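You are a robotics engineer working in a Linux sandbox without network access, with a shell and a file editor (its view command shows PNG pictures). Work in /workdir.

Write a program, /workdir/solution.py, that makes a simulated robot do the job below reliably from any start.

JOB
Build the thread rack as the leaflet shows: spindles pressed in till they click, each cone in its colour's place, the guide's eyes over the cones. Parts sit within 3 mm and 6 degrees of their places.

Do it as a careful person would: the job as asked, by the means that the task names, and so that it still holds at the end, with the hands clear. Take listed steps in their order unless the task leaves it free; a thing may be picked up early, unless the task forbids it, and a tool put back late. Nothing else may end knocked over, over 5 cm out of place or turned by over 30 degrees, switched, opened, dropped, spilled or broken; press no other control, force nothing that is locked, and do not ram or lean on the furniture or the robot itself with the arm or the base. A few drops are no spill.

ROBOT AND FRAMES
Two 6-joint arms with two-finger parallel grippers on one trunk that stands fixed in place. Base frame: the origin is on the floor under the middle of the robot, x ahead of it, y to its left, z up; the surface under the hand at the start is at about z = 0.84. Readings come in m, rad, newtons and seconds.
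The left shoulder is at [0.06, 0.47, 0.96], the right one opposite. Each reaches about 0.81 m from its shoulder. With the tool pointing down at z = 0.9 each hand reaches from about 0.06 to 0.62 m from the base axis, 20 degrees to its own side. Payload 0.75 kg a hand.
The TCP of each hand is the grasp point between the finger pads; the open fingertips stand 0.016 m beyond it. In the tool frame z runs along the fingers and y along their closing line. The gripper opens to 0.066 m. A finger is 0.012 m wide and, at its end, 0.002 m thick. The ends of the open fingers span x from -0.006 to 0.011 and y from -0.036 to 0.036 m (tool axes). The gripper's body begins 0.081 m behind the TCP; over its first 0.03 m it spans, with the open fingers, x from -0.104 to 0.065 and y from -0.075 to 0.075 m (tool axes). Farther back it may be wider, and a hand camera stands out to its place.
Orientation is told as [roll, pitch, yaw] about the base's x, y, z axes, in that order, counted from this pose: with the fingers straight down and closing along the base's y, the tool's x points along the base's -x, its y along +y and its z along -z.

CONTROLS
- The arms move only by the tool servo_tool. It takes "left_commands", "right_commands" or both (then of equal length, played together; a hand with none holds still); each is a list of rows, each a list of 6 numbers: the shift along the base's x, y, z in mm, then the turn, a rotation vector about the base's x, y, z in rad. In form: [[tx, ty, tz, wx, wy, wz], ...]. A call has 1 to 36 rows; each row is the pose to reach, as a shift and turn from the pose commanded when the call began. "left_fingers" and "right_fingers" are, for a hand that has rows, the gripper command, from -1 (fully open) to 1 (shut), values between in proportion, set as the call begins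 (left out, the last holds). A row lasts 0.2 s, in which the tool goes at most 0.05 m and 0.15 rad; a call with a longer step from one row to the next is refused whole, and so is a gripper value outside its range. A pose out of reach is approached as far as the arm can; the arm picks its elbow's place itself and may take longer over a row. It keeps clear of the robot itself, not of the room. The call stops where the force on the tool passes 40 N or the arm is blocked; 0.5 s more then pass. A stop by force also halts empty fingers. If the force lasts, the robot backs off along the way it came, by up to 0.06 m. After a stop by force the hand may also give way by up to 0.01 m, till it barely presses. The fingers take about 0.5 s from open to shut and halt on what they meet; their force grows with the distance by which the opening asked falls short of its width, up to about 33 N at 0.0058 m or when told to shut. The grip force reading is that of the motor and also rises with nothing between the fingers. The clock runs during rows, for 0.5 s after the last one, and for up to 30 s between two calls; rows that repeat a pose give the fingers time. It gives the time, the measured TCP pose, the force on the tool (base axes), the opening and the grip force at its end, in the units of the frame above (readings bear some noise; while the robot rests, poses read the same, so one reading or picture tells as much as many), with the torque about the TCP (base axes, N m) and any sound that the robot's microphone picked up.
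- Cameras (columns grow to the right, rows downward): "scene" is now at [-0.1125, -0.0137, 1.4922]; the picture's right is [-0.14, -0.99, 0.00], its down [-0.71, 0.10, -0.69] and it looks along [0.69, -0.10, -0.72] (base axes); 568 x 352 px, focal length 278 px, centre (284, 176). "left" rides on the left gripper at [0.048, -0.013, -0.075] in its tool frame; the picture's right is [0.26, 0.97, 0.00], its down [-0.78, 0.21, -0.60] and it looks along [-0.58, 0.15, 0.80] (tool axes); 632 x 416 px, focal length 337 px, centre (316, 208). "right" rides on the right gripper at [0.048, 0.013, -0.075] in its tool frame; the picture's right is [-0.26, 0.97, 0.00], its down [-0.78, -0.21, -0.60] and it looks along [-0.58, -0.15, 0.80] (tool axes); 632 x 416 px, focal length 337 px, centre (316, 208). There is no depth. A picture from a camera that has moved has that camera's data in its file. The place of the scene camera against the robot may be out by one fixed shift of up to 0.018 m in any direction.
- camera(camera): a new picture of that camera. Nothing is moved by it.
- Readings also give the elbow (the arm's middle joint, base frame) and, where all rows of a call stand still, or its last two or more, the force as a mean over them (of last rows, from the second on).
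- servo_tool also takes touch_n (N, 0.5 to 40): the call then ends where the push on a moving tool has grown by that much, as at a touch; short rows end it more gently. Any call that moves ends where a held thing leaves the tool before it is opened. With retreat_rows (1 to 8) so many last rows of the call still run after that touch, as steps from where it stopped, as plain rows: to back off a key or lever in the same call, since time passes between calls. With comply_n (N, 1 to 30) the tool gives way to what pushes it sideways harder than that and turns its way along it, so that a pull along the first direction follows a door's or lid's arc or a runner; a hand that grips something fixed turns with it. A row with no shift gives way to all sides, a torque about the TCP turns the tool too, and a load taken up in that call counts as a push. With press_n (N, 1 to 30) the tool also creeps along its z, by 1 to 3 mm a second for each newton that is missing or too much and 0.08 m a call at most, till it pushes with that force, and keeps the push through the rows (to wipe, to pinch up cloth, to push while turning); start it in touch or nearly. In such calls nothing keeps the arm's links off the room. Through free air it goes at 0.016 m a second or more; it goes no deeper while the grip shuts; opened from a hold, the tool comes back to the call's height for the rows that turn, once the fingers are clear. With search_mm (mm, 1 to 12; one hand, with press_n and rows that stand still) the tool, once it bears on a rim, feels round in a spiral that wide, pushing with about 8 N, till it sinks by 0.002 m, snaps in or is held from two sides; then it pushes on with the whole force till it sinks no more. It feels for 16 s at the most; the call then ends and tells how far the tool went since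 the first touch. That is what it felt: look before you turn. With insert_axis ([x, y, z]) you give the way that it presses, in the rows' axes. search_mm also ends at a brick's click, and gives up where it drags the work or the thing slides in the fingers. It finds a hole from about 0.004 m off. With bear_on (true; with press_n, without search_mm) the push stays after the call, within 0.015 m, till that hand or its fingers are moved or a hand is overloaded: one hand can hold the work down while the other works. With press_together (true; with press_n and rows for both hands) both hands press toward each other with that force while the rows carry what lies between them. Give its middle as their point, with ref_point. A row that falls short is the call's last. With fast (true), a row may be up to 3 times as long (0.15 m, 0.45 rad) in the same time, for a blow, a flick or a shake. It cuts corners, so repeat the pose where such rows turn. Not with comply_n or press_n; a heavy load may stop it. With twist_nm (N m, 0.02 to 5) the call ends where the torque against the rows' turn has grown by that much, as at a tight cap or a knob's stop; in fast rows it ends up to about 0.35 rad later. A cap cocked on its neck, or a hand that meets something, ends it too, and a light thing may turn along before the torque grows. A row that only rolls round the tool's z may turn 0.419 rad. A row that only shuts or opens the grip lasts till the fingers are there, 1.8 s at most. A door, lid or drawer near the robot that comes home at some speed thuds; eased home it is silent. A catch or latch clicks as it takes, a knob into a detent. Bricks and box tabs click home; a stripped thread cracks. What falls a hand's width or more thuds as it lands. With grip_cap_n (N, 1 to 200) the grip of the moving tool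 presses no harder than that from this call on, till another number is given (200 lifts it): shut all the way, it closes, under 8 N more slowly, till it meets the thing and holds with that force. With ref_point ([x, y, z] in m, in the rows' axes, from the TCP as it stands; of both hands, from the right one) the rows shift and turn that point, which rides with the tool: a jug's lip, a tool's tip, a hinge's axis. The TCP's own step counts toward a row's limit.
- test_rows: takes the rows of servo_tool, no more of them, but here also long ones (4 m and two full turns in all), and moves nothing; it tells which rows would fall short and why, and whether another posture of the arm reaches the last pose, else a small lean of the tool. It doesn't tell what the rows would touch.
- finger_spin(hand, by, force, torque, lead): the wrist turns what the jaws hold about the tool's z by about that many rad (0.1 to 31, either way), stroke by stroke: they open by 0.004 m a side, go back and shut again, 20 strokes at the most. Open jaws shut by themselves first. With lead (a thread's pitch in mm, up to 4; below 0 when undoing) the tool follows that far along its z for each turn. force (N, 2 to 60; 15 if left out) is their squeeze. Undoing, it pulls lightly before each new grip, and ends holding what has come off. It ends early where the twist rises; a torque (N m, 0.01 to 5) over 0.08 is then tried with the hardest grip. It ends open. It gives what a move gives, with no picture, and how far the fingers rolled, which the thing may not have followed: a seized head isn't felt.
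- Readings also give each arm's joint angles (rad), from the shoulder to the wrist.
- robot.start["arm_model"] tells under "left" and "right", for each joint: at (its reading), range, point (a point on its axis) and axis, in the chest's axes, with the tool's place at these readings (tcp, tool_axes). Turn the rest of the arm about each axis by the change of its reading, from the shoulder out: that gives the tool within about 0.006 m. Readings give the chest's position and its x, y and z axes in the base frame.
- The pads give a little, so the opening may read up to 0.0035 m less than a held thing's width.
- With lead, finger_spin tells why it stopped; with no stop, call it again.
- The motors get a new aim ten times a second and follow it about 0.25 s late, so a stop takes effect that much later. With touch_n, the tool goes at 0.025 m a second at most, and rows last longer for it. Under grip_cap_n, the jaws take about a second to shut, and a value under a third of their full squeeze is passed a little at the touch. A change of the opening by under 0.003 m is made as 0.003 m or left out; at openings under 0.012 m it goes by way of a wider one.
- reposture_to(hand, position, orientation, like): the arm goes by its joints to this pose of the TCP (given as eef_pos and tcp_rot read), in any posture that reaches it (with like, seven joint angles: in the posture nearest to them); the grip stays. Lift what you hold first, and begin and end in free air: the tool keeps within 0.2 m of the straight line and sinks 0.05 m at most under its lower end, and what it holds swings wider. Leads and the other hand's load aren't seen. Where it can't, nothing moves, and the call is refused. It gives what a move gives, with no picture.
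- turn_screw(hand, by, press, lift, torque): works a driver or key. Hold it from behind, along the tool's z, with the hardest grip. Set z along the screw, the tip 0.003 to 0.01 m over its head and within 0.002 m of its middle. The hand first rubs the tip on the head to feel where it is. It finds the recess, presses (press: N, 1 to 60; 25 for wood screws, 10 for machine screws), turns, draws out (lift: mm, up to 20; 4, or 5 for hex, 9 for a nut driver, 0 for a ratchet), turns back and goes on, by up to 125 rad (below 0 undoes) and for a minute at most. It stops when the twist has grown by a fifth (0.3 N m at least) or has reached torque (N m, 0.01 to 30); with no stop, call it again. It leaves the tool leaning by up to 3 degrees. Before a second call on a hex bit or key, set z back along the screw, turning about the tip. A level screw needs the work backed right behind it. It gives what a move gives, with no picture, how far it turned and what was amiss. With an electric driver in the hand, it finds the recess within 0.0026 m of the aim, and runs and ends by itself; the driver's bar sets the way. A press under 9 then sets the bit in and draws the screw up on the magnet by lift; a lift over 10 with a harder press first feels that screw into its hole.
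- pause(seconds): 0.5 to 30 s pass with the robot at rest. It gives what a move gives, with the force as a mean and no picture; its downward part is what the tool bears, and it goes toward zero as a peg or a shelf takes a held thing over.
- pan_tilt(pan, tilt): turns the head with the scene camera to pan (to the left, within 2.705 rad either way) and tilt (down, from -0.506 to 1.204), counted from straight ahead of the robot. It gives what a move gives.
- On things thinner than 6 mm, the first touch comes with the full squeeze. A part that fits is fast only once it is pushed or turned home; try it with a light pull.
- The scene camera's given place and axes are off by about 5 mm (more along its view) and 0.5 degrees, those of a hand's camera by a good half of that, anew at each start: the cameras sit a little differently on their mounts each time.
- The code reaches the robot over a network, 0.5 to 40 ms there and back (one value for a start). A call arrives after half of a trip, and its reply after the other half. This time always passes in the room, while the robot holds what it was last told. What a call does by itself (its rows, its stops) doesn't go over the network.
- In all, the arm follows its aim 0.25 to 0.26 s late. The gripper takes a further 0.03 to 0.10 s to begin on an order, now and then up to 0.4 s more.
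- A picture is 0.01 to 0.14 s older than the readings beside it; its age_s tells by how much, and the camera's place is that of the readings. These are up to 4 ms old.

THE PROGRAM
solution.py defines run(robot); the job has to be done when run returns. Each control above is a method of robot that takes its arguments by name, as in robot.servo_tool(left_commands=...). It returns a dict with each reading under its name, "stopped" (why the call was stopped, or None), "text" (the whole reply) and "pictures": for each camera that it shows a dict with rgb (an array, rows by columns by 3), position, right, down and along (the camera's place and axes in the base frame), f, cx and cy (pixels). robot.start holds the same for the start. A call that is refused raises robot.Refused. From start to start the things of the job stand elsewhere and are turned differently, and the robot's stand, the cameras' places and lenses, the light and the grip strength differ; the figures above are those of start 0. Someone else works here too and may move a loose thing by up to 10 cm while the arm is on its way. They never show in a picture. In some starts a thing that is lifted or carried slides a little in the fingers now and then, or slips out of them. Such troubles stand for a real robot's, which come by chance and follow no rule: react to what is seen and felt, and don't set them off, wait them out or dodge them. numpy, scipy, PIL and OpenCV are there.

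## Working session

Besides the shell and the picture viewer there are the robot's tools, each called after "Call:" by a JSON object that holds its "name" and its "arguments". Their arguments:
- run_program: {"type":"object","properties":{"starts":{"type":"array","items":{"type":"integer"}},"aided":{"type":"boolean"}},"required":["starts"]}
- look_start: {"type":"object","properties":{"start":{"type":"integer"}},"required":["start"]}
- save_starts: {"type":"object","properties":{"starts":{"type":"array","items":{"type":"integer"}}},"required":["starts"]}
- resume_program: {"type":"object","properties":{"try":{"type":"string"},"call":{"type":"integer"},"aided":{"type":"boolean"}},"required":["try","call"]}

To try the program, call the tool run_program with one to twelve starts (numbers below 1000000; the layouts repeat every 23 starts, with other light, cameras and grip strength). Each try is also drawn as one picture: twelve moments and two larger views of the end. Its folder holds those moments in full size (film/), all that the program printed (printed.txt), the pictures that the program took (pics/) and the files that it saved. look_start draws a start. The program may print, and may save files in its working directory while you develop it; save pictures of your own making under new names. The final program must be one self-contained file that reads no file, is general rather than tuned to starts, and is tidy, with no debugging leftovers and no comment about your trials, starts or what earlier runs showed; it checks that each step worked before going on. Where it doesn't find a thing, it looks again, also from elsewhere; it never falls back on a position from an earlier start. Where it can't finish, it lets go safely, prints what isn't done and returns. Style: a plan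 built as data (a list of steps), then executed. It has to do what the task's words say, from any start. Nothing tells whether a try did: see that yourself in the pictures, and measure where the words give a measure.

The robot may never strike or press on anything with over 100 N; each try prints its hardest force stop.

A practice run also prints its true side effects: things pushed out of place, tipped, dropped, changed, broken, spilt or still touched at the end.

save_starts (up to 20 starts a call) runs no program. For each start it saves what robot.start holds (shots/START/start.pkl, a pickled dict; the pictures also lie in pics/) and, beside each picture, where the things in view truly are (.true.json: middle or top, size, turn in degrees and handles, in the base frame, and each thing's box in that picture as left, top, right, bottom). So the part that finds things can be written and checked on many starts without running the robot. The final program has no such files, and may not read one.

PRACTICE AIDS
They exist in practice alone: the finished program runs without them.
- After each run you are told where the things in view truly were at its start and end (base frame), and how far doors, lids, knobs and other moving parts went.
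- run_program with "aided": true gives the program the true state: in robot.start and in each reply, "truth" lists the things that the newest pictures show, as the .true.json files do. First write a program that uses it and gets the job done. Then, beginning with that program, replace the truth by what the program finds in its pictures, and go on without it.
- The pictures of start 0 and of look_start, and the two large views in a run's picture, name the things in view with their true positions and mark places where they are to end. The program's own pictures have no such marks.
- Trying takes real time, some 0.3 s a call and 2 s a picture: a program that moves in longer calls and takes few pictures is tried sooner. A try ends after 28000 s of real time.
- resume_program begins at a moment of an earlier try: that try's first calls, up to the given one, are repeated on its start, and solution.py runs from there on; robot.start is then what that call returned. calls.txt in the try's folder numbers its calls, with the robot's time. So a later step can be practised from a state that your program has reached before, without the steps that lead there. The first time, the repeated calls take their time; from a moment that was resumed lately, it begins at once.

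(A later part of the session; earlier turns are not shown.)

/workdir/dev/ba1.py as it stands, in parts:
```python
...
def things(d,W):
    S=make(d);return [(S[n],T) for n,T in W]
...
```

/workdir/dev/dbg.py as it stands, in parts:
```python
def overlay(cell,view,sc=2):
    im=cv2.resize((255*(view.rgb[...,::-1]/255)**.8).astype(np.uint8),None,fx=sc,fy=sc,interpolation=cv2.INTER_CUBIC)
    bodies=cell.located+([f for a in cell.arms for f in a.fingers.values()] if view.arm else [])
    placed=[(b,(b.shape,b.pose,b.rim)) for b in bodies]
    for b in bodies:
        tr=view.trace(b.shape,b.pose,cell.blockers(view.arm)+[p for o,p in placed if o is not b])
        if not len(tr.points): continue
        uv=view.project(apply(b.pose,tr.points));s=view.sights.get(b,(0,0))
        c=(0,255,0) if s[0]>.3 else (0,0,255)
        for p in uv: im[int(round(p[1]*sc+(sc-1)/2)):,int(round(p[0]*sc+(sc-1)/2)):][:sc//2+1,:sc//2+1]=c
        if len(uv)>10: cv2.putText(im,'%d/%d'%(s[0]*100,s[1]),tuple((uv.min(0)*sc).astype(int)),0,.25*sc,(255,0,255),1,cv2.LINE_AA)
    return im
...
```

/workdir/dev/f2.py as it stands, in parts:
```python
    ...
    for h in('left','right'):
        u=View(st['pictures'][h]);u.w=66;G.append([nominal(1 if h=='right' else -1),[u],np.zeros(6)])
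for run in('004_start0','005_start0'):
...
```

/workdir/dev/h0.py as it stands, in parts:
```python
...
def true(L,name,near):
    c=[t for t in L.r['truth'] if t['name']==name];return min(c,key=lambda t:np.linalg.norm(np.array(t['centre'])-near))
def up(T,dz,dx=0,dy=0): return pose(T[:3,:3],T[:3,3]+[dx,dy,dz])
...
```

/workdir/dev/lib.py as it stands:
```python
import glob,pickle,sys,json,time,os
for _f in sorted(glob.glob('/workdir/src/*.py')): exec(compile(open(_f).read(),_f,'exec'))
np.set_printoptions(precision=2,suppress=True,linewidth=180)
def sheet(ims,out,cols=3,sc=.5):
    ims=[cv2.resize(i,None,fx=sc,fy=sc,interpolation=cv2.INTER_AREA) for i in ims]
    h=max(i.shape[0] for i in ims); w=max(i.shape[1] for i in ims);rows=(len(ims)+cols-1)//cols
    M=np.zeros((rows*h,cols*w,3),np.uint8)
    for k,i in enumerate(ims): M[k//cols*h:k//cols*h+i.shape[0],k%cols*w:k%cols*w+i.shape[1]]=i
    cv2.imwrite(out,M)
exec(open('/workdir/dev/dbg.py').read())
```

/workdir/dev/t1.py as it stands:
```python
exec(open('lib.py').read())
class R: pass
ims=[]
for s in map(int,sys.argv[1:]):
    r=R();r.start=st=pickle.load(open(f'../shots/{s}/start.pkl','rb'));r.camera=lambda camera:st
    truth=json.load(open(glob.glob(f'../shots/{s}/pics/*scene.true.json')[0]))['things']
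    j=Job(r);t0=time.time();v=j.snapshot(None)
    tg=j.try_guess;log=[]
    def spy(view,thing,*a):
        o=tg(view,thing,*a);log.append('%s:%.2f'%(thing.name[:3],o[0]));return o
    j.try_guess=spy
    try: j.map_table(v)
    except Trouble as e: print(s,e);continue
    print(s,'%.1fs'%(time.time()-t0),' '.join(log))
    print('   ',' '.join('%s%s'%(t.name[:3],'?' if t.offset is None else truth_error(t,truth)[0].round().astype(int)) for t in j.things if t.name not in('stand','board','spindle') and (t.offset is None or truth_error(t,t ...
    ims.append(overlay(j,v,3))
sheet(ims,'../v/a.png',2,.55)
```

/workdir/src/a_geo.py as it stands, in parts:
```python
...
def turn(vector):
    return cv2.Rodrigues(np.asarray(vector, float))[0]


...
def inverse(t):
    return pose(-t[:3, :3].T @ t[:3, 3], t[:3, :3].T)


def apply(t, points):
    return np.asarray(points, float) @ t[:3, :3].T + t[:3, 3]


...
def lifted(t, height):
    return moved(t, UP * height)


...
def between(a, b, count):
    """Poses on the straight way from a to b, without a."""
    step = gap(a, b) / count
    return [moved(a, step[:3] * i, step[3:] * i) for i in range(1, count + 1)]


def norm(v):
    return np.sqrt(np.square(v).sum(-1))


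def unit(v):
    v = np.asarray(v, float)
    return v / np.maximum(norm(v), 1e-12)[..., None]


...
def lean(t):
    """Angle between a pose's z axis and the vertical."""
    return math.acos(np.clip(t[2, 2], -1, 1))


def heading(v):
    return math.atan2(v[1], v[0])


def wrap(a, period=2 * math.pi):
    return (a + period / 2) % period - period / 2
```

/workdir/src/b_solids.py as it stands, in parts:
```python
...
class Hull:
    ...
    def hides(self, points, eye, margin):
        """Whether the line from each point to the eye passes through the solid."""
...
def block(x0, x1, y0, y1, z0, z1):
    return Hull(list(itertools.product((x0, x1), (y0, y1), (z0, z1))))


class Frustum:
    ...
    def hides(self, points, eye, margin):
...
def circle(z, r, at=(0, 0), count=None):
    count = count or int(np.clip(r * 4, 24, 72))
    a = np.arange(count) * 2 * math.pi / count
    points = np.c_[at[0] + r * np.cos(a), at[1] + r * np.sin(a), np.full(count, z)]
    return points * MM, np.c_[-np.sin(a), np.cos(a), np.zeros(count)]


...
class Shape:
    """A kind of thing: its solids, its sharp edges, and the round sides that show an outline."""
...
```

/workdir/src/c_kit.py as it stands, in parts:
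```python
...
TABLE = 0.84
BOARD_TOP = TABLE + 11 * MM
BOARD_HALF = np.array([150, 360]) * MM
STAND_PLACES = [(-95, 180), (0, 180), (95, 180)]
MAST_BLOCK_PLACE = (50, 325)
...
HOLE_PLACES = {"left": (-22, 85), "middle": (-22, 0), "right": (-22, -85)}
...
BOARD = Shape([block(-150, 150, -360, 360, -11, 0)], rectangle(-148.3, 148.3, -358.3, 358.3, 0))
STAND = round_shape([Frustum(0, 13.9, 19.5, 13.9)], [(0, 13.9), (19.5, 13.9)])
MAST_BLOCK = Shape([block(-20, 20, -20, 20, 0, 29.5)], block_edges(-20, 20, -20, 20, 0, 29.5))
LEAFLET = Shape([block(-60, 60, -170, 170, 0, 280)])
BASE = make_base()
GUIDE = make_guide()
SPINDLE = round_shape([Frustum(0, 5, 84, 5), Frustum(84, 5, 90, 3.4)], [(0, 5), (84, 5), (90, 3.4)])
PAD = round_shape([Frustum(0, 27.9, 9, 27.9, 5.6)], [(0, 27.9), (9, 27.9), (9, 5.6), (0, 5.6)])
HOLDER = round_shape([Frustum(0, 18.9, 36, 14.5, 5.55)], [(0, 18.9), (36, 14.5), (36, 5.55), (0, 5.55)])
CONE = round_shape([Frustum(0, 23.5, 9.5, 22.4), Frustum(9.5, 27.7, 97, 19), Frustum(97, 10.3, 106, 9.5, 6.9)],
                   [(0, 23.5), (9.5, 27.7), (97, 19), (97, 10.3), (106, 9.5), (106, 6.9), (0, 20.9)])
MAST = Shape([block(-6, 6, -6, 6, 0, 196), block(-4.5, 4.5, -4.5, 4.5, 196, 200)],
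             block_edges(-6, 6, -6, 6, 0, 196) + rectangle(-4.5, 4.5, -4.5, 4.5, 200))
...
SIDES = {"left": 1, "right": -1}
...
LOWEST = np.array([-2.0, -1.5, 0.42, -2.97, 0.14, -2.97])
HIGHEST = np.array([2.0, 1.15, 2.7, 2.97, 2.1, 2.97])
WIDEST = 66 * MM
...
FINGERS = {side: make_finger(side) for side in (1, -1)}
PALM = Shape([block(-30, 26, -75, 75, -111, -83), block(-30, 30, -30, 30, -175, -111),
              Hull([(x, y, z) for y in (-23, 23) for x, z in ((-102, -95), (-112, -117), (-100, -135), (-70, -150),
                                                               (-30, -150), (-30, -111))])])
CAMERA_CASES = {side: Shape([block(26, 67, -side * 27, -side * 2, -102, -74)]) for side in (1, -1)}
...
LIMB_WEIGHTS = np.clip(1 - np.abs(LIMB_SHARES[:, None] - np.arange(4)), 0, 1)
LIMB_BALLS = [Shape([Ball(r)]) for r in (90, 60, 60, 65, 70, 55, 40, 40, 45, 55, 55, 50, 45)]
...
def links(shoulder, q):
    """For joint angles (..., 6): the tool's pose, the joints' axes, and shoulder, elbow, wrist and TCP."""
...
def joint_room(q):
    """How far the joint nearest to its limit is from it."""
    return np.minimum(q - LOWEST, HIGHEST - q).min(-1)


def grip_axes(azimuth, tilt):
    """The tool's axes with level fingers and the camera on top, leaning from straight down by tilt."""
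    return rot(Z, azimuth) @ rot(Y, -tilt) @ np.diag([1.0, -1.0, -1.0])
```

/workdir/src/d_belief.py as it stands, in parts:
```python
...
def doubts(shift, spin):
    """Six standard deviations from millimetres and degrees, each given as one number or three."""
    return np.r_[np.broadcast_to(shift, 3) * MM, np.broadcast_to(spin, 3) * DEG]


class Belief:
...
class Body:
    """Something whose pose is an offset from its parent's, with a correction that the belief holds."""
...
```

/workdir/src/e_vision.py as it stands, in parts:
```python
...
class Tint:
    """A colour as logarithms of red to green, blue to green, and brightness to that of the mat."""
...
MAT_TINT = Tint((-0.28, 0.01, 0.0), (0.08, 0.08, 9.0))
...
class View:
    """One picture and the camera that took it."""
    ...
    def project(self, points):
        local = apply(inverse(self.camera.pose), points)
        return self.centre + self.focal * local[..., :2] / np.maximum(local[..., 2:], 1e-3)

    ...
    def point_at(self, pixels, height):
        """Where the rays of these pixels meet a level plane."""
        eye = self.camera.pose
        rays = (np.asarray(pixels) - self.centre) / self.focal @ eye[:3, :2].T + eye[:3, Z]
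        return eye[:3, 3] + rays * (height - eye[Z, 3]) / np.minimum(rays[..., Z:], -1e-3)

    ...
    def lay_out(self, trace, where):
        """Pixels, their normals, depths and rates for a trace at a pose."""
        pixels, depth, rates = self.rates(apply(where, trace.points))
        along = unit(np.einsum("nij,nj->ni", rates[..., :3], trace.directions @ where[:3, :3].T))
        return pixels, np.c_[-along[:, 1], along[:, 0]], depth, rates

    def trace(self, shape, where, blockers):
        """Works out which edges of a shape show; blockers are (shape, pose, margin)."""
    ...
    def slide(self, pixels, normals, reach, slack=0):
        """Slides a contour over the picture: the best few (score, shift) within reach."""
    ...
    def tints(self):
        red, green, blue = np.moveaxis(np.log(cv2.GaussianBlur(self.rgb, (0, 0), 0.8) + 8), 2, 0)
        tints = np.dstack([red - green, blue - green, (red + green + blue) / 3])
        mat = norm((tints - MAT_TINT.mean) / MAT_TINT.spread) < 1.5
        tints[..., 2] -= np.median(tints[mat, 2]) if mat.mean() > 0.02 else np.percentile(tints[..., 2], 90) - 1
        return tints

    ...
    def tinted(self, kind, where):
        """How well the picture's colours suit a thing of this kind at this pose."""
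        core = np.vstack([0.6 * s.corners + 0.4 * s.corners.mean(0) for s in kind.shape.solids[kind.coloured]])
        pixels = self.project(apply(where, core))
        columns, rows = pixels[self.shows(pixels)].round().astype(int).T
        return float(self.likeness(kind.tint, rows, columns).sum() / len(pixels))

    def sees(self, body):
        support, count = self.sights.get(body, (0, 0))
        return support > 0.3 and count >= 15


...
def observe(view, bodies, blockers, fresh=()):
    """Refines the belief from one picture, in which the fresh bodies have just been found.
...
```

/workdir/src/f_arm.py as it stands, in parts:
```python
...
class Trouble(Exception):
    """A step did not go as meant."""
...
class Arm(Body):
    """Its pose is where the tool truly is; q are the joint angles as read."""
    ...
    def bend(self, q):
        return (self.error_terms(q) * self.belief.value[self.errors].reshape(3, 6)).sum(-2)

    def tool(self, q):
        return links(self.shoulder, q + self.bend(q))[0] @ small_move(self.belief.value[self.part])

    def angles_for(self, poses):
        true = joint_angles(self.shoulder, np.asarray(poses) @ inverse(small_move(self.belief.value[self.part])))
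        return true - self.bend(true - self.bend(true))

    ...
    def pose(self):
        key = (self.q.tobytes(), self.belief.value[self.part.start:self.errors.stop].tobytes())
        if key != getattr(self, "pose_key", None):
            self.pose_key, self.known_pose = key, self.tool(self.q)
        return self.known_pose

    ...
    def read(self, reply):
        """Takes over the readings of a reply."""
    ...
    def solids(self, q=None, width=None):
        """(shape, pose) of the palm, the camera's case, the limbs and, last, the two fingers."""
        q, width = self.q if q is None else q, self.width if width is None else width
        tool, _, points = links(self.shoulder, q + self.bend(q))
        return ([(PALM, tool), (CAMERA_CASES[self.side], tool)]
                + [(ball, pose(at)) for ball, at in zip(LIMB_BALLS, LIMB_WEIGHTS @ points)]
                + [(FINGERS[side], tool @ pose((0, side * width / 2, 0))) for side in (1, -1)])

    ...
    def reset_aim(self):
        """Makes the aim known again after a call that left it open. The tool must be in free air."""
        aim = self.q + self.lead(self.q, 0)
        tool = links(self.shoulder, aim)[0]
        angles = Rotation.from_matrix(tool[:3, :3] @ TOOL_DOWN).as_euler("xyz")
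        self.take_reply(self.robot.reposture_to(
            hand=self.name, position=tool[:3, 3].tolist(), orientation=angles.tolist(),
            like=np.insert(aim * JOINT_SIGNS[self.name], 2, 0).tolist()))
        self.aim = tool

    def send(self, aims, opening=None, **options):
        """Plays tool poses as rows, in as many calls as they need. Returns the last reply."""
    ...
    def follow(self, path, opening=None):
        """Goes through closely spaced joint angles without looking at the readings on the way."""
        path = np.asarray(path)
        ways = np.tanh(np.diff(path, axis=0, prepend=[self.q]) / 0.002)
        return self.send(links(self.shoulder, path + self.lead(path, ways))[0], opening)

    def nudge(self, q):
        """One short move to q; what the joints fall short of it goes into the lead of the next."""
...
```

```bash
cd /workdir/src; python3 - <<'EOF'
import re
s=open('c_kit.py').read()
s=s.replace('''STAND_PLACES =''','''TABLE_AREA = np.array([[-210, -600], [280, 600]]) * MM
STAND_PLACES =''',1)
s=s.replace('''STAND = round_shape''','''TABLE_TOP = Shape([block(-225, 470, -610, 610, -100, -11)])
STAND = round_shape''',1)
open('c_kit.py','w').write(s)

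s=open('e_vision.py').read()
s=s.replace('''        return support > 0.3 and count >= 15
''','''        return support > 0.4 and count >= 15

    def misses(self, body):
        support, count = self.sights.get(body, (0, 0))
        return support < 0.4 and count >= 30
''')
open('e_vision.py','w').write(s)

s=open('f_arm.py').read()
s=s.rstrip('\n')+'''

    def glide(self, start, goal, step):
        """Moves the tool along a straight line in short, corrected steps. False if something holds it up."""
        way = goal[:3, 3] - start[:3, 3]
        for target in between(start, goal, int(norm(way) / step) + 1):
            for _ in range(3):
                self.nudge(self.angles_for(target))
                miss = target[:3, 3] - self.pose[:3, 3]
                if norm(miss) < 1.5 * MM:
                    break
            if miss @ unit(way) > 2.5 * MM:
                self.extra_lead[:] = 0
                return False
        return True

    def set_fingers(self, opening):
        self.send([self.aim] * 4, opening)


'''
open('f_arm.py','w').write(s)
EOF
cat > g_cell.py <<'EOF'
# ---------------------------------------------------------------------------
# The work cell: what stands where, and how the arms get about in it
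# ---------------------------------------------------------------------------
TRAVEL_ROOM = 22 * MM
PARKED = np.array([0.3, -0.5, 1.65])


class Thing(Body):
    def __init__(self, belief, name, kind):
        super().__init__(belief, name, kind.shape)
        self.kind, self.confirmed = kind, False


@functools.cache
def hand_skin(side, width):
    """Points all over a hand whose fingers stand this many millimetres apart."""
    finger = np.vstack([s.skin(spacing * MM) for s, spacing in zip(FINGERS[1].solids, (5, 11, 14))])
    finger[:, Y] += width * MM / 2
    body = [s.skin(14 * MM) for s in PALM.solids + CAMERA_CASES[side].solids]
    return np.vstack([finger, finger * [1, -1, 1], *body])


def clearance(arm, q, width, obstacles, load=None):
    """Least distance from the obstacles for each set of joint angles; load is (shape, pose in the tool)."""
    q = np.atleast_2d(q)
    tools, _, joints = links(arm.shoulder, q + arm.bend(q))
    skin = hand_skin(arm.side, round(width / MM))
    margins = np.minimum(0.07 * norm(skin[:, [X, Z]] - [0.004, 0.016]), 0.008)
    if load:
        skin = np.vstack([skin, apply(load[1], load[0].skin)])
        margins = np.pad(margins, (0, len(skin) - len(margins)))
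    hand = skin @ np.swapaxes(tools[:, :3, :3], 1, 2) + tools[:, None, :3, 3]
    room = norm(hand[:, ::8, :2] - arm.shoulder[:2]).min(1) - 0.12
    limb_radii = np.array([ball.solids[0].r for ball in LIMB_BALLS[2:]]) + 0.008
    for points, sizes in ((hand, margins), (LIMB_WEIGHTS[2:] @ joints, limb_radii)):
        low, high = points.min(1), points.max(1)
        for shape, where in obstacles:
            corners, rim = apply(where, shape.corners), 0.03 + sizes.max()
            box = corners.min(0) - rim, corners.max(0) + rim
            near = np.flatnonzero(((high > box[0]) & (low < box[1])).all(1))
            i, k = np.nonzero(((points[near] > box[0]) & (points[near] < box[1])).all(2))
            if len(i):
                np.minimum.at(room, near[i], shape.distance(apply(inverse(where), points[near[i], k])) - sizes[k])
    return np.minimum(room, 0.03)


def joint_path(arm, corners):
    """Joint angles, a row apart, along straight legs, slow at both ends."""
    fine = np.vstack([corners[:1]] + [np.linspace(a, b, 41)[1:] for a, b in zip(corners, corners[1:])])
    places = links(arm.shoulder, fine)[0][:, :3, 3]
    reach, spin = (0.026, 0.09) if arm.held else (0.034, 0.115)
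    rows = np.maximum(norm(np.diff(places, axis=0)) / reach, norm(np.diff(fine, axis=0)) / spin)
    rows = np.r_[0, np.cumsum(rows + 1e-9)]
    ramp = np.arange(1, int(rows[-1]) + 5)
    pace = np.cumsum(np.minimum(1, np.minimum(ramp, ramp[::-1]) / 4))
    return np.array([np.interp(pace / pace[-1] * rows[-1], rows, joint) for joint in fine.T]).T


class Cell:
    def __init__(self, robot):
        self.robot, self.belief = robot, Belief()
        self.arms = [Arm(robot, self.belief, name) for name in SIDES]
        self.arms[0].partner, self.arms[1].partner = self.arms[::-1]
        self.things, self.furniture = [], [(TABLE_TOP, pose((0.4, 0, BOARD_TOP)))]
        self.board = self.add("board", Kind(BOARD))
        self.dice = np.random.default_rng(0)

    def add(self, name, kind):
        self.things.append(Thing(self.belief, name, kind))
        return self.things[-1]

    @property
    def located(self):
        return [thing for thing in self.things if thing.offset is not None]

    def obstacles(self, *without):
        return self.furniture + [(thing.shape, thing.pose) for thing in self.located if thing not in without]

    def detours(self, arm, start, goal):
        """Sets of joint angles to pass through on a way, the plainest first."""
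        def raised(q, height):
            return np.clip(arm.angles_for(lifted(arm.tool(q), height)), LOWEST, HIGHEST)

        def drawn_back(q, angle):
            return np.clip(q + [0, -angle, 0.6 * angle, 0, 0, 0], LOWEST, HIGHEST)

        yield []
        for height in (0.03, 0.07, 0.12, 0.2):
            yield [raised((start + goal) / 2, height)]
            yield [raised(start, height), raised(goal, height)]
            yield [drawn_back(start, 3 * height), drawn_back(goal, 3 * height)]
        for _ in range(60):
            vias = [drawn_back(raised(q, self.dice.uniform(0, 0.1)), self.dice.uniform(0, 0.8)) for q in (start, goal)]
            yield [np.clip(q + self.dice.normal(0, 0.12, 6), LOWEST, HIGHEST) for q in vias]

    def route(self, arm, goal, width):
        """A path with room to spare all the way, or None."""
        obstacles = self.obstacles(arm.held) + arm.partner.solids()
        load = arm.held and (arm.held.shape, inverse(arm.pose) @ arm.held.pose)
        ends = clearance(arm, [arm.q, goal], width, obstacles, load)
        if ends[1] < -1 * MM:
            return None
        for vias in self.detours(arm, arm.q, goal):
            path = joint_path(arm, [arm.q, *vias, goal])
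            places = links(arm.shoulder, np.vstack([arm.q, path]))[0][:, :3, 3]
            gone = np.cumsum(norm(np.diff(places, axis=0)))
            needed = np.minimum(TRAVEL_ROOM, np.minimum(ends[0] + 0.15 * gone, ends[1] + 0.15 * (gone[-1] - gone)))
            if (clearance(arm, path, width, obstacles, load) > needed - 2.5 * MM).all():
                return path
        return None

    def travel(self, arm, goal, opening=None):
        """Takes an arm to these joint angles, after the other arm has made way if need be."""
        width = max(arm.width, opening or 0)
        path = self.route(arm, goal, width)
        if path is None and not arm.partner.held and self.park(arm.partner):
            path = self.route(arm, goal, width)
        if path is None:
            raise Trouble(f"the {arm.name} arm has no free way")
        arm.follow(path, opening)

    def park(self, arm):
        """Draws an arm back to its own side. Tells whether it had to move."""
        goal = np.r_[PARKED * [arm.side, 1, 1], np.clip(arm.q[3], -0.6, 0.6), 1.0, arm.q[5]]
        if norm(goal[:3] - arm.q[:3]) < 0.1:
            return False
        path = self.route(arm, np.clip(goal, LOWEST, HIGHEST), arm.width)
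        if path is None:
            raise Trouble(f"the {arm.name} arm has no free way back")
        arm.follow(path)
        return True

    def make_way(self, arm, q, width):
        """Parks the other arm if it is idle and near where this one is about to work."""
        if not arm.partner.held and clearance(arm, q, width, arm.partner.solids()).min() < 20 * MM:
            self.park(arm.partner)


EOF
cat > h_lookout.py <<'EOF'
# ---------------------------------------------------------------------------
# Looking round the cell, and finding things in it
# ---------------------------------------------------------------------------
FOUND_RATING = 0.28
SEARCH_AREA = np.array([[0.2, -0.85], [0.8, 0.65]])


class Lookout(Cell):
    def __init__(self, robot):
        super().__init__(robot)
        self.head = Body(self.belief, "scene")
        self.fingers = [finger for arm in self.arms for finger in arm.fingers.values()]

    def blockers(self, view, *without):
        """All that may hide things in a view, as (shape, pose, margin)."""
        limbs = [(*solid, 8 * MM) for arm in self.arms if arm is not view.arm for solid in arm.solids()[:-2]]
        return limbs + [(b.shape, b.pose, b.rim) for b in self.located + self.fingers if b not in without]

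    def snapshot(self, arm):
        camera = arm.camera if arm else self.head
        picture = self.robot.camera(camera=camera.name)["pictures"][camera.name]
        if camera.offset is None:
            axes = Rotation.from_matrix(np.c_[picture["right"], picture["down"], picture["along"]]).as_matrix()
            camera.put(pose(picture["position"], axes), doubts(10, 0.5))
        return View(picture, camera, arm)

    def study(self, view, bodies, fresh=()):
        """Fits bodies to a picture; view.sights tells how well each was seen."""
        view.sights.update(observe(view, bodies, self.blockers(view, *bodies), fresh))
        for thing in self.located:
            thing.confirmed |= bool(view.arm) and view.sees(thing)

    def look(self, arm=None):
        """Takes a picture with a hand's camera or, with no arm, the head's, and brings the belief up to it."""
        view = self.snapshot(arm)
        self.study(view, self.located + (self.fingers if arm else []))
        for thing in self.located:
            if thing.parent is None and thing.kind.stances and view.misses(thing):
                thing.offset = None
        self.seek(view)
        return view

    def vantage(self, arm, points, distances, steepness, obstacles):
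        """Joint angles from which a hand's camera sees most of these points, at about this angle from above."""
        target, mount = points.mean(0), inverse(arm.pose) @ arm.camera.pose
        outward = heading(target - arm.shoulder)
        tools = []
        for distance, aside, tilt in itertools.product(distances, range(-75, 76, 15), range(5, 111, 10)):
            axes = grip_axes(outward + aside * DEG, tilt * DEG)
            tools.append(pose(target - axes @ apply(mount, unit([0, -0.22, 1]) * distance), axes))
        tools = np.array(tools)
        q = arm.angles_for(tools)
        tools, q = tools[joint_room(q) > 0.05], q[joint_room(q) > 0.05]
        eyes = tools @ mount
        sight = target - eyes[:, :3, 3]
        cost = (np.abs(np.arccos(-unit(sight)[:, Z]) - steepness) + 4 * np.abs(norm(sight) - distances[0])
                + 0.08 * norm(q - arm.q))
        best = np.argsort(cost)[:120]
        if len(best):
            best = best[clearance(arm, q[best], WIDEST, obstacles) > TRAVEL_ROOM - 2 * MM][:30]
        for i in best:
            local = apply(inverse(eyes[i]), points)
            hidden = (np.abs(local[:, :2]) > local[:, 2:] * [0.88, 0.56]).any(1)
            for shape, where in obstacles + arm.solids(q[i], WIDEST)[-2:]:
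                back = inverse(where)
                hidden |= shape.hides(apply(back, points), apply(back, eyes[i, :3, 3]), 0)
            cost[i] += 3 * hidden.mean()
        return q[min(best, key=cost.__getitem__)] if len(best) else None

    def inspect(self, arm, spot, steepness=0.2):
        """Looks at a spot with a hand's camera, if the hand can get there."""
        q = self.vantage(arm, np.atleast_2d(spot), (0.3, 0.24, 0.36), steepness, self.obstacles())
        if q is not None:
            self.travel(arm, q, WIDEST)
            self.look(arm)

    def find_board(self, view):
        """Locates the board by its mat."""
        xs, ys = (np.arange(*ends, 4 * MM) for ends in SEARCH_AREA.T)
        ground = np.dstack([*np.meshgrid(xs, ys, indexing="ij"), np.full((len(xs), len(ys)), BOARD_TOP)])
        mat = cv2.remap(view.likeness(MAT_TINT), view.project(ground).astype(np.float32), None, cv2.INTER_LINEAR) > 0.2
        labels, count = ndimage.label(ndimage.binary_opening(ndimage.binary_closing(mat, iterations=2), iterations=2))
        for label in range(1, count + 1):
            centre, sides, angle = cv2.minAreaRect((ground[labels == label, :2] / MM).astype(np.float32))
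            if norm(np.sort(sides) * MM - 2 * BOARD_HALF) < 0.06:
                yaw = wrap(angle * DEG + (sides[0] > sides[1]) * math.pi / 2, math.pi)
                where = pose([*np.array(centre) * MM, BOARD_TOP], rot(Z, yaw))
                self.board.put(where, doubts((50, 50, 0.2), (0.05, 0.05, 3)))
                return True
        return False

    def resting(self, shape, rotation, spot):
        """How a shape rests with its middle over a spot, and the doubts of that pose."""
        board = self.board.pose
        local = apply(inverse(board), [*spot[:2], 0])[:2]
        axis = np.argmax(np.abs(local) - BOARD_HALF)
        outside, outward = abs(local[axis]) - BOARD_HALF[axis], board[:3, axis] * np.sign(local[axis])
        corners = (shape.corners - shape.middle) @ rotation.T
        reach, height = -(corners @ outward).min(), BOARD_TOP if outside < 0 else TABLE
        if 0 < outside < reach - 2 * MM:
            tip = turn(np.cross(UP, outward) * math.atan2(BOARD_TOP - TABLE, reach + outside))
            rotation, corners = tip @ rotation, corners @ tip.T
        where = pose([*spot[:2], height - corners[:, Z].min()] - rotation @ shape.middle, rotation)
        on_edge = -8 * MM < outside < reach + 6 * MM
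        return where, doubts((8, 8, 4), (12, 12, 10)) if on_edge else doubts((8, 8, 0.3), (0.3, 0.3, 10))

    def seeds(self, view, kind):
        """Pixels at which a thing of this kind may be: they have its colour and nothing known explains them."""
        likeness = view.likeness(kind.tint)
        rows, columns = np.indices(likeness.shape)
        ground = view.point_at(np.dstack([columns, rows]), BOARD_TOP + kind.anchor[Z])
        local = apply(inverse(self.board.pose), ground)[..., :2]
        likeness *= ((local > kind.area[0]) & (local < kind.area[1])).all(2)
        rows, columns = np.nonzero(likeness > 0.05)
        for shape, where, margin in self.blockers(view, self.board):
            back = inverse(where)
            hidden = shape.hides(apply(back, ground[rows, columns]), apply(back, view.camera.pose[:3, 3]),
                                 margin + 2 * MM)
            likeness[rows[hidden], columns[hidden]] = 0
        radius = view.focal * kind.girth / 2 / (view.camera.pose[Z, 3] - BOARD_TOP)
        likeness = cv2.GaussianBlur(likeness, (0, 0), max(0.5 * radius, 0.8))
        found = []
        while len(found) < 7 and likeness.max() > 0.15:
            found.append(np.unravel_index(likeness.argmax(), likeness.shape)[::-1])
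            cv2.circle(likeness, tuple(map(int, found[-1])), int(2 * radius + 4), 0, -1)
        return found

    def guesses(self, view, kind):
        """(rating, pose, doubts) for a thing of this kind at each seed, the best first."""
        shape, found = kind.shape, []
        own_fingers = [(*solid, 1 * MM) for solid in view.arm.solids()[-2:]] if view.arm else []

        def placed(pixel, rotation):
            height = BOARD_TOP + kind.anchor[Z]
            for _ in range(2):
                middle = view.point_at(pixel, height) + rotation @ (shape.middle - kind.anchor)
                where, deviations = self.resting(shape, rotation, middle)
                height = apply(where, kind.anchor)[Z]
            return where, deviations

        for seed in self.seeds(view, kind):
            rated = []
            for rotation in kind.stances:
                where, _ = placed(seed, rotation)
                pixels, normals, depth, _ = view.lay_out(view.trace(shape, where, own_fingers), where)
                if len(pixels) >= 12:
                    score, shift = view.slide(pixels, normals, int(0.7 * view.focal * shape.size / depth.mean()) + 2)[0]
                    where, deviations = placed(seed + shift, rotation)
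                    rated.append((score * kind.plausibility(view, where), where, deviations))
            found += sorted(rated, key=lambda guess: -guess[0])[:3]
        return sorted(found, key=lambda guess: -guess[0])

    def try_guess(self, view, thing, where, deviations):
        """Fits a thing from a guessed pose and rates the fit; the belief is left as it was."""
        value, cov, blockers = self.belief.value.copy(), self.belief.cov.copy(), self.blockers(view)
        self.belief.cov[:] = 0
        thing.put(where, deviations, about=pose(apply(where, thing.shape.middle)))
        support, count = observe(view, [thing], blockers, [thing])[thing]
        where, thing.offset = thing.pose, None
        self.belief.value, self.belief.cov = value, cov
        return support * thing.kind.plausibility(view, where) * min(1, count / 25), where

    def seek(self, view):
        """Seeks all lost things in a picture."""
        lost = [thing for thing in self.things if thing.offset is None and thing.kind.stances]
        for kind in dict.fromkeys(thing.kind for thing in lost):
            missing = [thing for thing in lost if thing.kind is kind]
            tried = [(*self.try_guess(view, missing[0], where, deviations), deviations)
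                     for _, where, deviations in self.guesses(view, kind)[:2 * len(missing) + 3]]
            for rating, where, deviations in sorted(tried, key=lambda guess: -guess[0]):
                skin = apply(where, kind.shape.skin)
                overlap = min(t.shape.distance(apply(inverse(t.pose), skin)).min() for t in self.located)
                if missing and rating > FOUND_RATING and overlap > -8 * MM:
                    thing = missing.pop(0)
                    thing.put(where, deviations * [4, 4, 1, 1, 1, 1], about=pose(apply(where, kind.shape.middle)))
                    thing.confirmed = False
                    self.study(view, [thing], [thing])


EOF
git mv h_kinds.py x 2>/dev/null; mv h_kinds.py i_kinds.py; mv i_job.py k_job.py
cat > i_kinds.py <<'EOF'
# ---------------------------------------------------------------------------
# The kinds of things: how they look, rest and are gripped
# ---------------------------------------------------------------------------
TIP_MIDDLE = 4.5


@dataclasses.dataclass(frozen=True)
class Grip:
    """A way to grip a thing, in mm and degrees: the point `pinch` (x, z) of the tool goes to the thing's `spot`."""
    spot: tuple
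    pinch: tuple
    tilts: range
    best_tilt: float
    width: float
    opening: float
    azimuth: float = 0
    cost: float = 0


@dataclasses.dataclass(frozen=True)
class Hold:
    """The tool's pose in a thing's own axes."""
    pose: np.ndarray
    grip: Grip
    cost: float


@dataclasses.dataclass(frozen=True, eq=False)
class Kind:
    shape: Shape
    grips: tuple = ()
    symmetry: int = 36
    tint: Tint = None
    girth: float = 0.0
    stances: tuple = ()
    coloured: slice = dataclasses.field(default_factory=lambda: slice(None))
    area: np.ndarray = dataclasses.field(default_factory=lambda: TABLE_AREA)

    @functools.cached_property
    def anchor(self):
        return np.vstack([solid.corners for solid in self.shape.solids[self.coloured]]).mean(0)

    @functools.cached_property
    def turns(self):
        """The turns about its own z that leave the thing as it is."""
        return np.array([pose(rotation=rot(Z, 2 * math.pi * i / self.symmetry)) for i in range(self.symmetry)])

    @functools.cached_property
    def holds(self):
        holds = []
        for grip in self.grips:
            for tilt, camera_below in itertools.product(grip.tilts, (False, True)):
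                axes = grip_axes(grip.azimuth * DEG, tilt * DEG) @ rot(Z, math.pi * camera_below)
                pinch = [2 * TIP_MIDDLE - grip.pinch[0] if camera_below else grip.pinch[0], 0, grip.pinch[1]]
                holds.append(Hold(pose((grip.spot - axes @ pinch) * MM, axes), grip,
                                  grip.cost + abs(tilt - grip.best_tilt) / 40 + 1.5 * camera_below))
        return holds

    def plausibility(self, view, where):
        return view.tinted(self, where) * (1 if lean(where) < 45 * DEG else 0.75)


def turned(tilt, headings):
    return tuple(rot(Z, a * DEG) @ rot(Y, tilt * DEG) for a in headings)


UPRIGHT = turned(0, [0])
ALL_ROUND = range(0, 360, 15)
BLACK = Tint((-0.07, 0.07, -0.7), (0.13, 0.1, 0.35))
GREY = Tint((-0.09, 0.08, 0.52), (0.08, 0.07, 0.2))
CREAM = Tint((-0.02, -0.04, 0.92), (0.1, 0.1, 0.25))
THREADS = {"red": Tint((0.93, 0.04, -0.2), (0.3, 0.2, 0.5)), "yellow": Tint((0.2, -0.85, 0.25), (0.2, 0.3, 0.5)),
           "blue": Tint((-0.33, 0.6, -0.1), (0.2, 0.2, 0.5))}

BASE_KIND = Kind(BASE, (), 1, CREAM, 0.11, turned(0, range(-48, 49, 6)), slice(1), np.outer([-0.9, 0.9], BOARD_HALF))
SPINDLE_KIND = Kind(SPINDLE, (Grip((0, 0, 72), (3.5, 5), range(30, 71, 5), 45, 10, 32),))
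PAD_KIND = Kind(PAD, (Grip((0, 0, 5), (1.5, 12), range(0, 46, 5), 25, 55.8, 66),), 36, GREY, 0.05, UPRIGHT)
HOLDER_KIND = Kind(HOLDER, (Grip((0, 0, 21), (3, 9), range(0, 91, 6), 30, 33, 56),), 36, BLACK, 0.034,
                   UPRIGHT + turned(97, ALL_ROUND))
CONE_KINDS = {colour: Kind(CONE, (Grip((0, 0, 62), (3.5, 6), range(30, 91, 5), 50, 45, 66),), 36, tint, 0.045,
                           UPRIGHT + turned(95.7, ALL_ROUND), slice(1, 2)) for colour, tint in THREADS.items()}
MAST_KIND = Kind(MAST, tuple(Grip((0, 0, z), (3.5, 4), range(45, 96, 5), 70, 12, 34) for z in (185, 170, 105, 90)), 4)
GUIDE_KIND = Kind(GUIDE, (Grip((2, 0, 13.5), (-0.5, 15.4), range(20, 56, 5), 45, 21.4, 40),
                          Grip((5, 0, 16.5), (-0.5, 15.4), range(60, 91, 5), 70, 21.4, 40),
                          *(Grip((0, 55 * side, 1.5), (-0.5, 15.4), range(10, 46, 5), 30, 9, 30, -90 * side, 5)
                            for side in (1, -1))),
                  1, BLACK, 0.018, turned(0, range(-90, 91, 6)), slice(2))


EOF
cat > k_job.py <<'EOF'
# ---------------------------------------------------------------------------
# The job
# ---------------------------------------------------------------------------
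SURVEY_SPOTS = [((0, 250), 0.2), ((-50, 420), 0.1), ((30, 60), 0.5)]


def at(x, y, z=0):
    return pose(np.array([x, y, z]) * MM)


class Job(Lookout):
    def __init__(self, robot):
        super().__init__(robot)
        self.base = self.add("base", BASE_KIND)
        self.cones = {colour: self.add(colour + " cone", kind) for colour, kind in CONE_KINDS.items()}
        self.pads, self.holders, self.spindles = ([self.add(name, kind) for _ in HOLE_PLACES] for name, kind in (
            ("pad", PAD_KIND), ("holder", HOLDER_KIND), ("spindle", SPINDLE_KIND)))
        self.guide, self.mast = self.add("guide", GUIDE_KIND), self.add("mast", MAST_KIND)

    def map_table(self, view):
        if not self.find_board(view):
            raise Trouble("the kit's board is not in sight")
        stands = [(spindle, STAND, place) for spindle, place in zip(self.spindles, STAND_PLACES)]
        for part, shape, place in stands + [(self.mast, MAST_BLOCK, MAST_BLOCK_PLACE)]:
            stand = self.add("stand", Kind(shape))
            stand.put(self.board.pose @ at(*place), doubts(0.1, 0.1), self.board)
            part.put(stand.pose, doubts(0.2, 0.5), stand)
        self.study(view, self.located, [self.board])
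        self.furniture = [(TABLE_TOP, self.board.pose), (LEAFLET, self.board.pose @ at(315, -17, -11))]
        self.seek(view)

    def survey(self):
        for arm in self.arms:
            arm.reset_aim()
            arm.follow(joint_path(arm, [arm.q, arm.angles_for(lifted(arm.pose, 0.1))]))
            self.park(arm)
        self.robot.pan_tilt(pan=-0.1, tilt=0.9)
        self.map_table(self.snapshot(None))
        for arm in self.arms:
            for (x, y), steepness in SURVEY_SPOTS:
                self.inspect(arm, apply(self.board.pose, np.array([x, y * arm.side, 20]) * MM), steepness)
EOF
cd ../dev; python3 - <<'EOF'
s=open('dbg.py').read()
s=s.replace("cell.blockers(view.arm)+[p for o,p in placed if o is not b]","cell.blockers(view,b)")
open('dbg.py','w').write(s)
EOF
python3 t1.py 0 3 4 8
```

```text
0 4.1s bas:0.88 bas:0.88 bas:0.88 bas:0.48 bas:0.23 red:0.37 red:0.29 red:0.22 red:0.22 red:0.26 yel:0.24 yel:0.12 yel:0.15 blu:0.79 blu:0.41 blu:0.45 pad:0.67 pad:0.52 pad:0.76 pad:0.19 pad:0.26 pad:0.16 pad:0.09 hol:0.76 hol:0.77 hol:0.49 hol:0.47 hol:0.47 hol:0.48 hol:0.16 hol:0.24 hol:0.20 gui:0.54 gui:0.54 gui:0.54 gui:0.54 gui:0.31
    bas[-2 -3  0] red[ 26 -22 -30] yel? blu[-2 -3  0] pad[ 1 -2  0] pad[-2 -2  0] pad[-2 -2  0] hol[-1 -3  0] hol[-2 -3  0] hol[-2 -3 -1] gui[-2 -2  0] mas[-1 -2  0]
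3 3.0s bas:0.86 bas:0.86 bas:0.86 red:0.54 red:0.42 red:0.43 red:0.31 red:0.31 yel:0.73 yel:0.42 yel:0.39 yel:0.05 yel:0.04 blu:0.62 blu:0.45 blu:0.41 pad:0.72 pad:0.64 pad:0.61 hol:0.63 hol:0.68 hol:0.40 hol:0.44 hol:0.46 hol:0.43 hol:0.57 hol:0.41 hol:0.40 gui:0.34 gui:0.35 gui:0.34 gui:0.35 gui:0.35
    red[12 -8  0] yel[ 4 -7  0] blu[  9 -10   0] pad[ 0 -2  0] pad[ 0 -1  0] pad[ 1  0 -1] hol[ 4 -6  0] hol[ 4 -6  0] hol[ 5 -5  0] gui[ 1 -4  0] mas[0 0 0]
4 3.4s bas:0.87 bas:0.87 bas:0.87 bas:0.54 bas:0.18 red:0.52 red:0.40 red:0.38 red:0.34 red:0.30 yel:0.73 yel:0.43 yel:0.29 blu:0.34 blu:0.28 blu:0.17 pad:0.79 pad:0.82 pad:0.70 pad:0.16 pad:0.11 pad:0.12 hol:0.72 hol:0.71 hol:0.73 hol:0.43 hol:0.48 hol:0.50 hol:0.50 hol:0.43 hol:0.45 gui:0.38 gui:0.42 gui:0.42 gui:0.41 gui:0.41
    red[-3 -5  0] yel[-7 -2  0] blu[ 16 -22 -30] pad[-4 -1  0] pad[-6 -1  0] pad[-6 -2  1] hol[-5 -2  0] hol[-5 -3  0] hol[-6 -2  0] gui[-6 -2  0] mas[-5 -2  0]
8 3.3s bas:0.85 bas:0.86 bas:0.85 red:0.83 red:0.49 red:0.42 red:0.29 red:0.27 yel:0.74 yel:0.30 yel:0.39 blu:0.36 blu:0.41 blu:0.21 pad:0.89 pad:0.78 pad:0.46 pad:0.12 pad:0.00 pad:0.00 pad:0.04 hol:0.73 hol:0.71 hol:0.51 hol:0.50 hol:0.46 hol:0.45 hol:0.24 hol:0.19 hol:0.15 gui:0.56 gui:0.57 gui:0.57 gui:0.56 gui:0.56
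    bas[2 0 0] red[0 0 0] yel[0 0 0] blu[-2  3  1] pad[2 1 0] pad[1 0 0] pad[ 1  0 -1] hol[0 0 0] hol[-1  0  0] hol[ 1 -1 -1] gui[0 0 0] mas[1 0 0]
```

```bash
cd /workdir/dev; cat > t2.py <<'EOF'
exec(open('lib.py').read())
class R: pass
for s in map(int,sys.argv[1:]):
    r=R();r.start=st=pickle.load(open(f'../shots/{s}/start.pkl','rb'));r.camera=lambda camera:st
    j=Job(r);v=j.snapshot(None)
    try: j.map_table(v)
    except Trouble as e: print(s,e);continue
    truth=json.load(open(glob.glob(f'../shots/{s}/pics/*scene.true.json')[0]))['things']
    o=[]
    for t in truth:
        if t['name']=='cone of thread':
            b=t['box'];x,y=(b[0]+b[2])//2,(b[1]+b[3])//2
            o.append(('L' if t['tilt']>45 else 'u')+str(np.median(v.tints[y-3:y+4,x-3:x+4].reshape(-1,3),0)))
    print(s,*o)
EOF
python3 t2.py 0 6 8 9 10 12 13 16 17 20 21 22
```

```text
0 u[ 0.94  0.08 -0.2 ] L[ 0.11 -0.63  0.52] u[-0.38  0.67 -0.1 ]
6 u[ 0.92  0.04 -0.23] L[ 0.13 -0.97  0.38] u[-0.41  0.65 -0.18]
8 u[ 0.97  0.05 -0.19] u[ 0.21 -0.9   0.16] L[-0.34  0.6   0.05]
9 u[ 0.86  0.02 -0.12] u[ 0.15 -0.88  0.22] L[-0.33  0.53  0.24]
10 u[ 0.96 -0.   -0.07] L[ 0.19 -0.91  0.55] u[-0.33  0.61  0.03]
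12 u[ 0.94  0.06 -0.15] u[ 0.16 -0.93  0.19] L[-0.31  0.53  0.27]
13 u[ 0.91  0.06 -0.14] L[ 0.17 -0.78  0.52] u[-0.28  0.62  0.07]
16 u[ 0.95  0.07 -0.27] u[ 0.17 -0.9   0.13] L[-0.36  0.6   0.11]
17 u[ 0.93  0.07 -0.24] L[ 0.14 -0.81  0.34] u[-0.37  0.66 -0.17]
20 u[ 0.93  0.05 -0.24] u[ 0.19 -0.86  0.18] L[-0.32  0.6   0.04]
21 u[ 0.89  0.03 -0.16] u[ 0.2  -0.84  0.15] L[-0.35  0.58  0.17]
22 u[ 0.85  0.04 -0.14] L[ 0.14 -0.86  0.43] u[-0.31  0.59 -0.09]
```

```bash
cd /workdir/src; python3 - <<'EOF'
s=open('i_kinds.py').read()
s=s.replace("return view.tinted(self, where) * (1 if lean(where) < 45 * DEG else 0.75)","return min(1, 1.6 * view.tinted(self, where)) * (1 if lean(where) < 45 * DEG else 0.85)")
s=s.replace('''"yellow": Tint((0.2, -0.85, 0.25), (0.2, 0.3, 0.5)),
           "blue": Tint((-0.33, 0.6, -0.1), (0.2, 0.2, 0.5))}''','''"yellow": Tint((0.17, -0.85, 0.3), (0.2, 0.35, 0.6)),
           "blue": Tint((-0.34, 0.6, 0.0), (0.2, 0.2, 0.6))}''')
open('i_kinds.py','w').write(s)
s=open('h_lookout.py').read()
s=s.replace("FOUND_RATING = 0.28","FOUND_RATINGS = (0.65, 0.45)")
s=s.replace('''        """Seeks all lost things in a picture."""
        lost = [thing for thing in self.things if thing.offset is None and thing.kind.stances]
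        for kind in dict.fromkeys(thing.kind for thing in lost):
            missing = [thing for thing in lost if thing.kind is kind]
''','''        """Seeks all lost things in a picture, first the plain ones, which may hide part of the others."""
        kinds = dict.fromkeys(thing.kind for thing in self.things if thing.kind.stances)
        for needed, kind in itertools.product(FOUND_RATINGS, kinds):
            missing = [thing for thing in self.things if thing.kind is kind and thing.offset is None]
            if not missing:
                continue
''').replace("rating > FOUND_RATING and","rating > needed and")
open('h_lookout.py','w').write(s)
EOF
cd ../dev; sed -i "s/print(s,'%.1fs'%(time.time()-t0),' '.join(log))/print(s,'%.1fs'%(time.time()-t0),' '.join(log) if os.environ.get('V') else '',end='')/" t1.py; python3 t1.py $(seq 0 22)
```

```text
0 4.9s     bas[-2 -2  0] red[ 26 -22 -30] yel[-3 -2  0] blu[-2 -3  0] pad[-2 -2  0] pad[-2 -2  0] pad[ 1 -2  0] hol[-2 -2  0] hol[-1 -3  0] hol[-2 -3 -1] gui[-2 -2  0] mas[-1 -2  0]
1 4.4s     bas[ 3 -8  0] red? yel[ 1 -7  0] blu[ 1 -8  0] pad[ 6 -8  0] pad[ 6 -8  0] pad[ 7 -8  0] hol[ 1 -8  0] hol[ 1 -8  0] hol[ 3 -8 -1] gui[ 3 -7  0] mas[ 6 -8  0]
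2 3.6s     bas[ 2 -2  0] red[ 29 -22 -30] yel[ 0 -2  0] blu[ 1 -3  0] pad[ 2 -1  1] pad[ 3 -1 -1] pad[ 1 -2  0] hol[ 2 -3  0] hol[ 1 -3  0] hol[ 2 -3 -1] gui[ 0 -2  0] mas[ 1 -1  0]
3 3.6s     red[12 -8  0] yel[ 4 -7  0] blu[  9 -10   0] pad[ 0 -1  0] pad[ 0  0 -1] pad[ 0 -2  0] hol[ 4 -6  0] hol[ 5 -5  0] hol[ 4 -6  0] gui[ 1 -4  0] mas[0 0 0]
4 3.9s     red[-3 -5  0] yel[-7 -2  0] blu[ 16 -23 -30] pad[-4 -1  0] pad[-6 -1  0] pad[-6 -2  1] hol[-6 -2  0] hol[-5 -3  0] hol[-5 -2  0] gui[-6 -2  0] mas[-5 -2  0]
5 3.8s     bas[ 4 -7  0] red[156 857 -11] yel[ 2 -6  0] blu[ 1 -7  0] pad[ 6 -7  0] pad[ 5 -6  0] pad[ 6 -7  0] hol[ 3 -7  0] hol[ 2 -5  0] hol[ 4 -8 -1] gui[ 3 -6  0] mas[ 5 -7  0]
6 4.3s     bas[ 4 -6  0] red[ 5 -8  0] yel[ 2 -3  1] blu[ 4 -7 -1] pad[ 3 -5  0] pad[ 2 -6  0] pad? hol[ 4 -7  0] hol[ 5 -7 -1] hol[ 6 -7 -1] gui[ 3 -6  0] mas[ 4 -6  0]
7 6.8s     bas[-43 -20   0] red? yel[-23  -6 -11] blu[-27  -7 -11] pad[-32 -35  -3] pad[-49 -33   0] pad[  25 -185    0] hol[-34 -10   0] hol[-37 -10   0] hol[-37  -9  -1] gui[263 273   2] mas[  1 145   0]
8 3.6s     bas[2 0 0] red[0 0 0] yel[0 0 0] blu[-2  3  1] pad[2 1 0] pad[1 0 0] pad[ 1  0 -1] hol[-1  0  0] hol[0 0 0] hol[ 1 -1 -1] gui[0 0 0] mas[1 0 0]
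9 5.4s     bas[-10  10   0] red[-6  8  0] yel[  8  -3 -30] blu[-7 10  0] pad[-10  10  -3] pad[-12  11   0] pad[-11  10  -1] hol[-8 10  0] hol[-8  9  0] hol[-7 10 -1] gui[-10   9   0] mas[-11  10   0]
10 3.8s     bas[-7  9  0] red[ 19  -7 -30] yel[-5 10  0] blu[-4  7  0] pad[-10   8   0] pad[-11   9   0] pad? hol[-6  7  0] hol[-5  8  0] hol[-4  7 -1] gui[-8  8  0] mas[-10  10   0]
11 3.3s     bas[0 1 0] red[0 1 0] yel[0 0 0] blu[0 1 0] pad[-2  1  0] pad[-1  1  1] pad[-1  1  1] hol[0 1 0] hol[0 1 0] hol[ 1  0 -1] gui[-1  1  0] mas[-1  2  0]
12 4.3s     bas[8 3 0] red[5 4 0] yel? blu[5 5 1] pad[ 9  5 -1] pad[10  5  0] pad[ 9  5 -2] hol[7 3 0] hol[7 3 0] hol[8 2 0] gui[7 4 0] mas[9 4 0]
13 4.0s     bas[ 5 50  0] red[3 2 0] yel[ 0 13  1] blu[-2  5  0] pad[-3  7  0] pad[-3  6  0] pad[-3  7  0] hol[-3  6  0] hol[-4  6  0] hol[-2  6 -1] gui[-3  6  0] mas[-3  7  0]
14 the kit's board is not in sight
15 5.4s     bas[-11  -7   0] red? yel[-12  -8   0] blu[-13  -7   0] pad[-10  -7   0] pad[-7 -6 -2] pad? hol[-11  -7   0] hol[-11  -7  -1] hol[-9 -7 -1] gui[-12  -6   0] mas[-8 -7  0]
16 4.1s     bas[3 7 0] red[11  3  0] yel[2 6 0] blu[ 1 10  1] pad[1 8 0] pad[1 7 0] pad[1 8 0] hol[2 6 0] hol[2 5 0] hol[ 3  5 -1] gui[1 6 0] mas[1 7 0]
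17 4.0s     bas[7 0 0] red[13 -4  0] yel[9 2 0] blu[ 9 -1  0] pad[ 9  3 -5] pad[5 2 0] pad[5 0 0] hol[ 7 -2  0] hol[ 8 -1  0] hol[ 8 -2 -1] gui[ 6 -1  0] mas[4 1 0]
18 4.0s     bas[-2 -2  0] red? yel[-2 -2  0] blu[-2 -2  0] pad[-1 -1  0] pad[-2 -1  0] pad? hol[-2 -2  0] hol[-2 -1  0] hol[-2 -2  0] gui[-2 -1  0] mas[-1 -1  0]
19 3.4s     bas[ 2 -7  0] red[ 2 -9  0] yel[ 1 -7  0] blu[ 2 -8 -1] pad[ 3 -6  0] pad[ 2 -6  0] pad[ 2 -6  0] hol[ 2 -7  0] hol[ 2 -7  0] hol[ 2 -8  0] gui[ 1 -6  0] mas[ 3 -7  0]
20 4.0s     bas[4 4 0] red? yel[3 3 0] blu[0 7 1] pad[5 6 1] pad[4 4 0] pad[3 5 1] hol[3 4 0] hol[ 4  3 -1] hol[ 4  3 -1] gui[3 4 0] mas[4 4 0]
21 3.7s     bas[ 4 -1  0] red[ 9 -3  0] yel[ 5 -2  0] blu[3 3 1] pad[-1 -3  6] pad[ 3 -1  0] pad[3 0 0] hol[ 4 -1  0] hol[ 4 -1  0] hol[ 5 -2 -1] gui[ 3 -1  0] mas[4 0 0]
22 3.2s     bas[ 6 -3  0] red[ 5 -3  0] yel[2 1 1] blu[ 6 -4  0] pad[ 7 -2  0] pad[ 7 -1  0] pad? hol[ 5 -3  0] hol[ 6 -3  0] hol[ 7 -3 -1] gui[ 5 -2  0] mas[ 8 -2  0]
```

```bash
cd /workdir; df -h . | tail -1; ls runs/010_start0 runs/010_start0/pics | head -30; head -8 runs/010_start0/calls.txt | cut -c1-200; du -sh runs/*; python3 -c "
import pickle,cv2,numpy as np,glob
L=pickle.load(open('runs/010_start0/log.pkl','rb'))
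for i,(n,k,r) in enumerate(L):
    if r.get('pictures'): print(i,n,list(r['pictures']),[ (k,type(v).__name__) for k,v in list(r['pictures'].values())[0].items()] if i==0 else '')
print([k for k in L[0][2]])
"
```

```text
/dev/vda        252G  1.7G   80G   3% /
runs/010_start0:
calls.txt
film
film.png
log.pkl
pics
printed.txt
solution.py

runs/010_start0/pics:
000_left.json
000_left.png
000_right.json
000_right.png
000_scene.json
000_scene.png
006_right.json
006_right.png
007_scene.json
007_scene.png
009_right.json
009_right.png
010_scene.json
010_scene.png
012_right.json
012_right.png
013_scene.json
013_scene.png
015_right.json
015_right.png
1 3.2 s reposture_to
2 5.8 s reposture_to
3 8.1 s servo_tool
4 9.4 s servo_tool
5 9.4 s camera
6 9.4 s camera
7 10.8 s servo_tool
8 10.8 s camera
924K	runs/003_start4
42M	runs/004_start0
55M	runs/005_start0
7.7M	runs/006_start0
5.2M	runs/007_start0
18M	runs/008_start0
18M	runs/009_start0
21M	runs/010_start0
0 start ['scene', 'right', 'left'] [('position', 'ndarray'), ('right', 'ndarray'), ('down', 'ndarray'), ('along', 'ndarray'), ('f', 'float'), ('cx', 'float'), ('cy', 'float'), ('age_s', 'float'), ('rgb', 'ndarray')]
5 camera ['right'] 
6 camera ['scene'] 
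8 camera ['right'] 
9 camera ['scene'] 
11 camera ['right'] 
12 camera ['scene'] 
14 camera ['right'] 
15 camera ['scene'] 
17 camera ['right'] 
18 camera ['left'] 
19 camera ['scene'] 
21 camera ['right'] 
22 camera ['scene'] 
['stopped', 'text', 't', 'left_eef_pos', 'left_tcp_rot', 'left_force', 'left_wrist_torque', 'left_gripper_width', 'left_finger_force', 'left_joint angles', 'left_elbow', 'right_eef_pos', 'right_tcp_rot', 'right_force', 'right_wrist_torque', 'right_gripper_width', 'right_finger_force', 'right_joint angles', 'right_elbow', 'chest position', 'chest axes', 'head pan, tilt', 'truth', 'pictures', 'arm_model']
```

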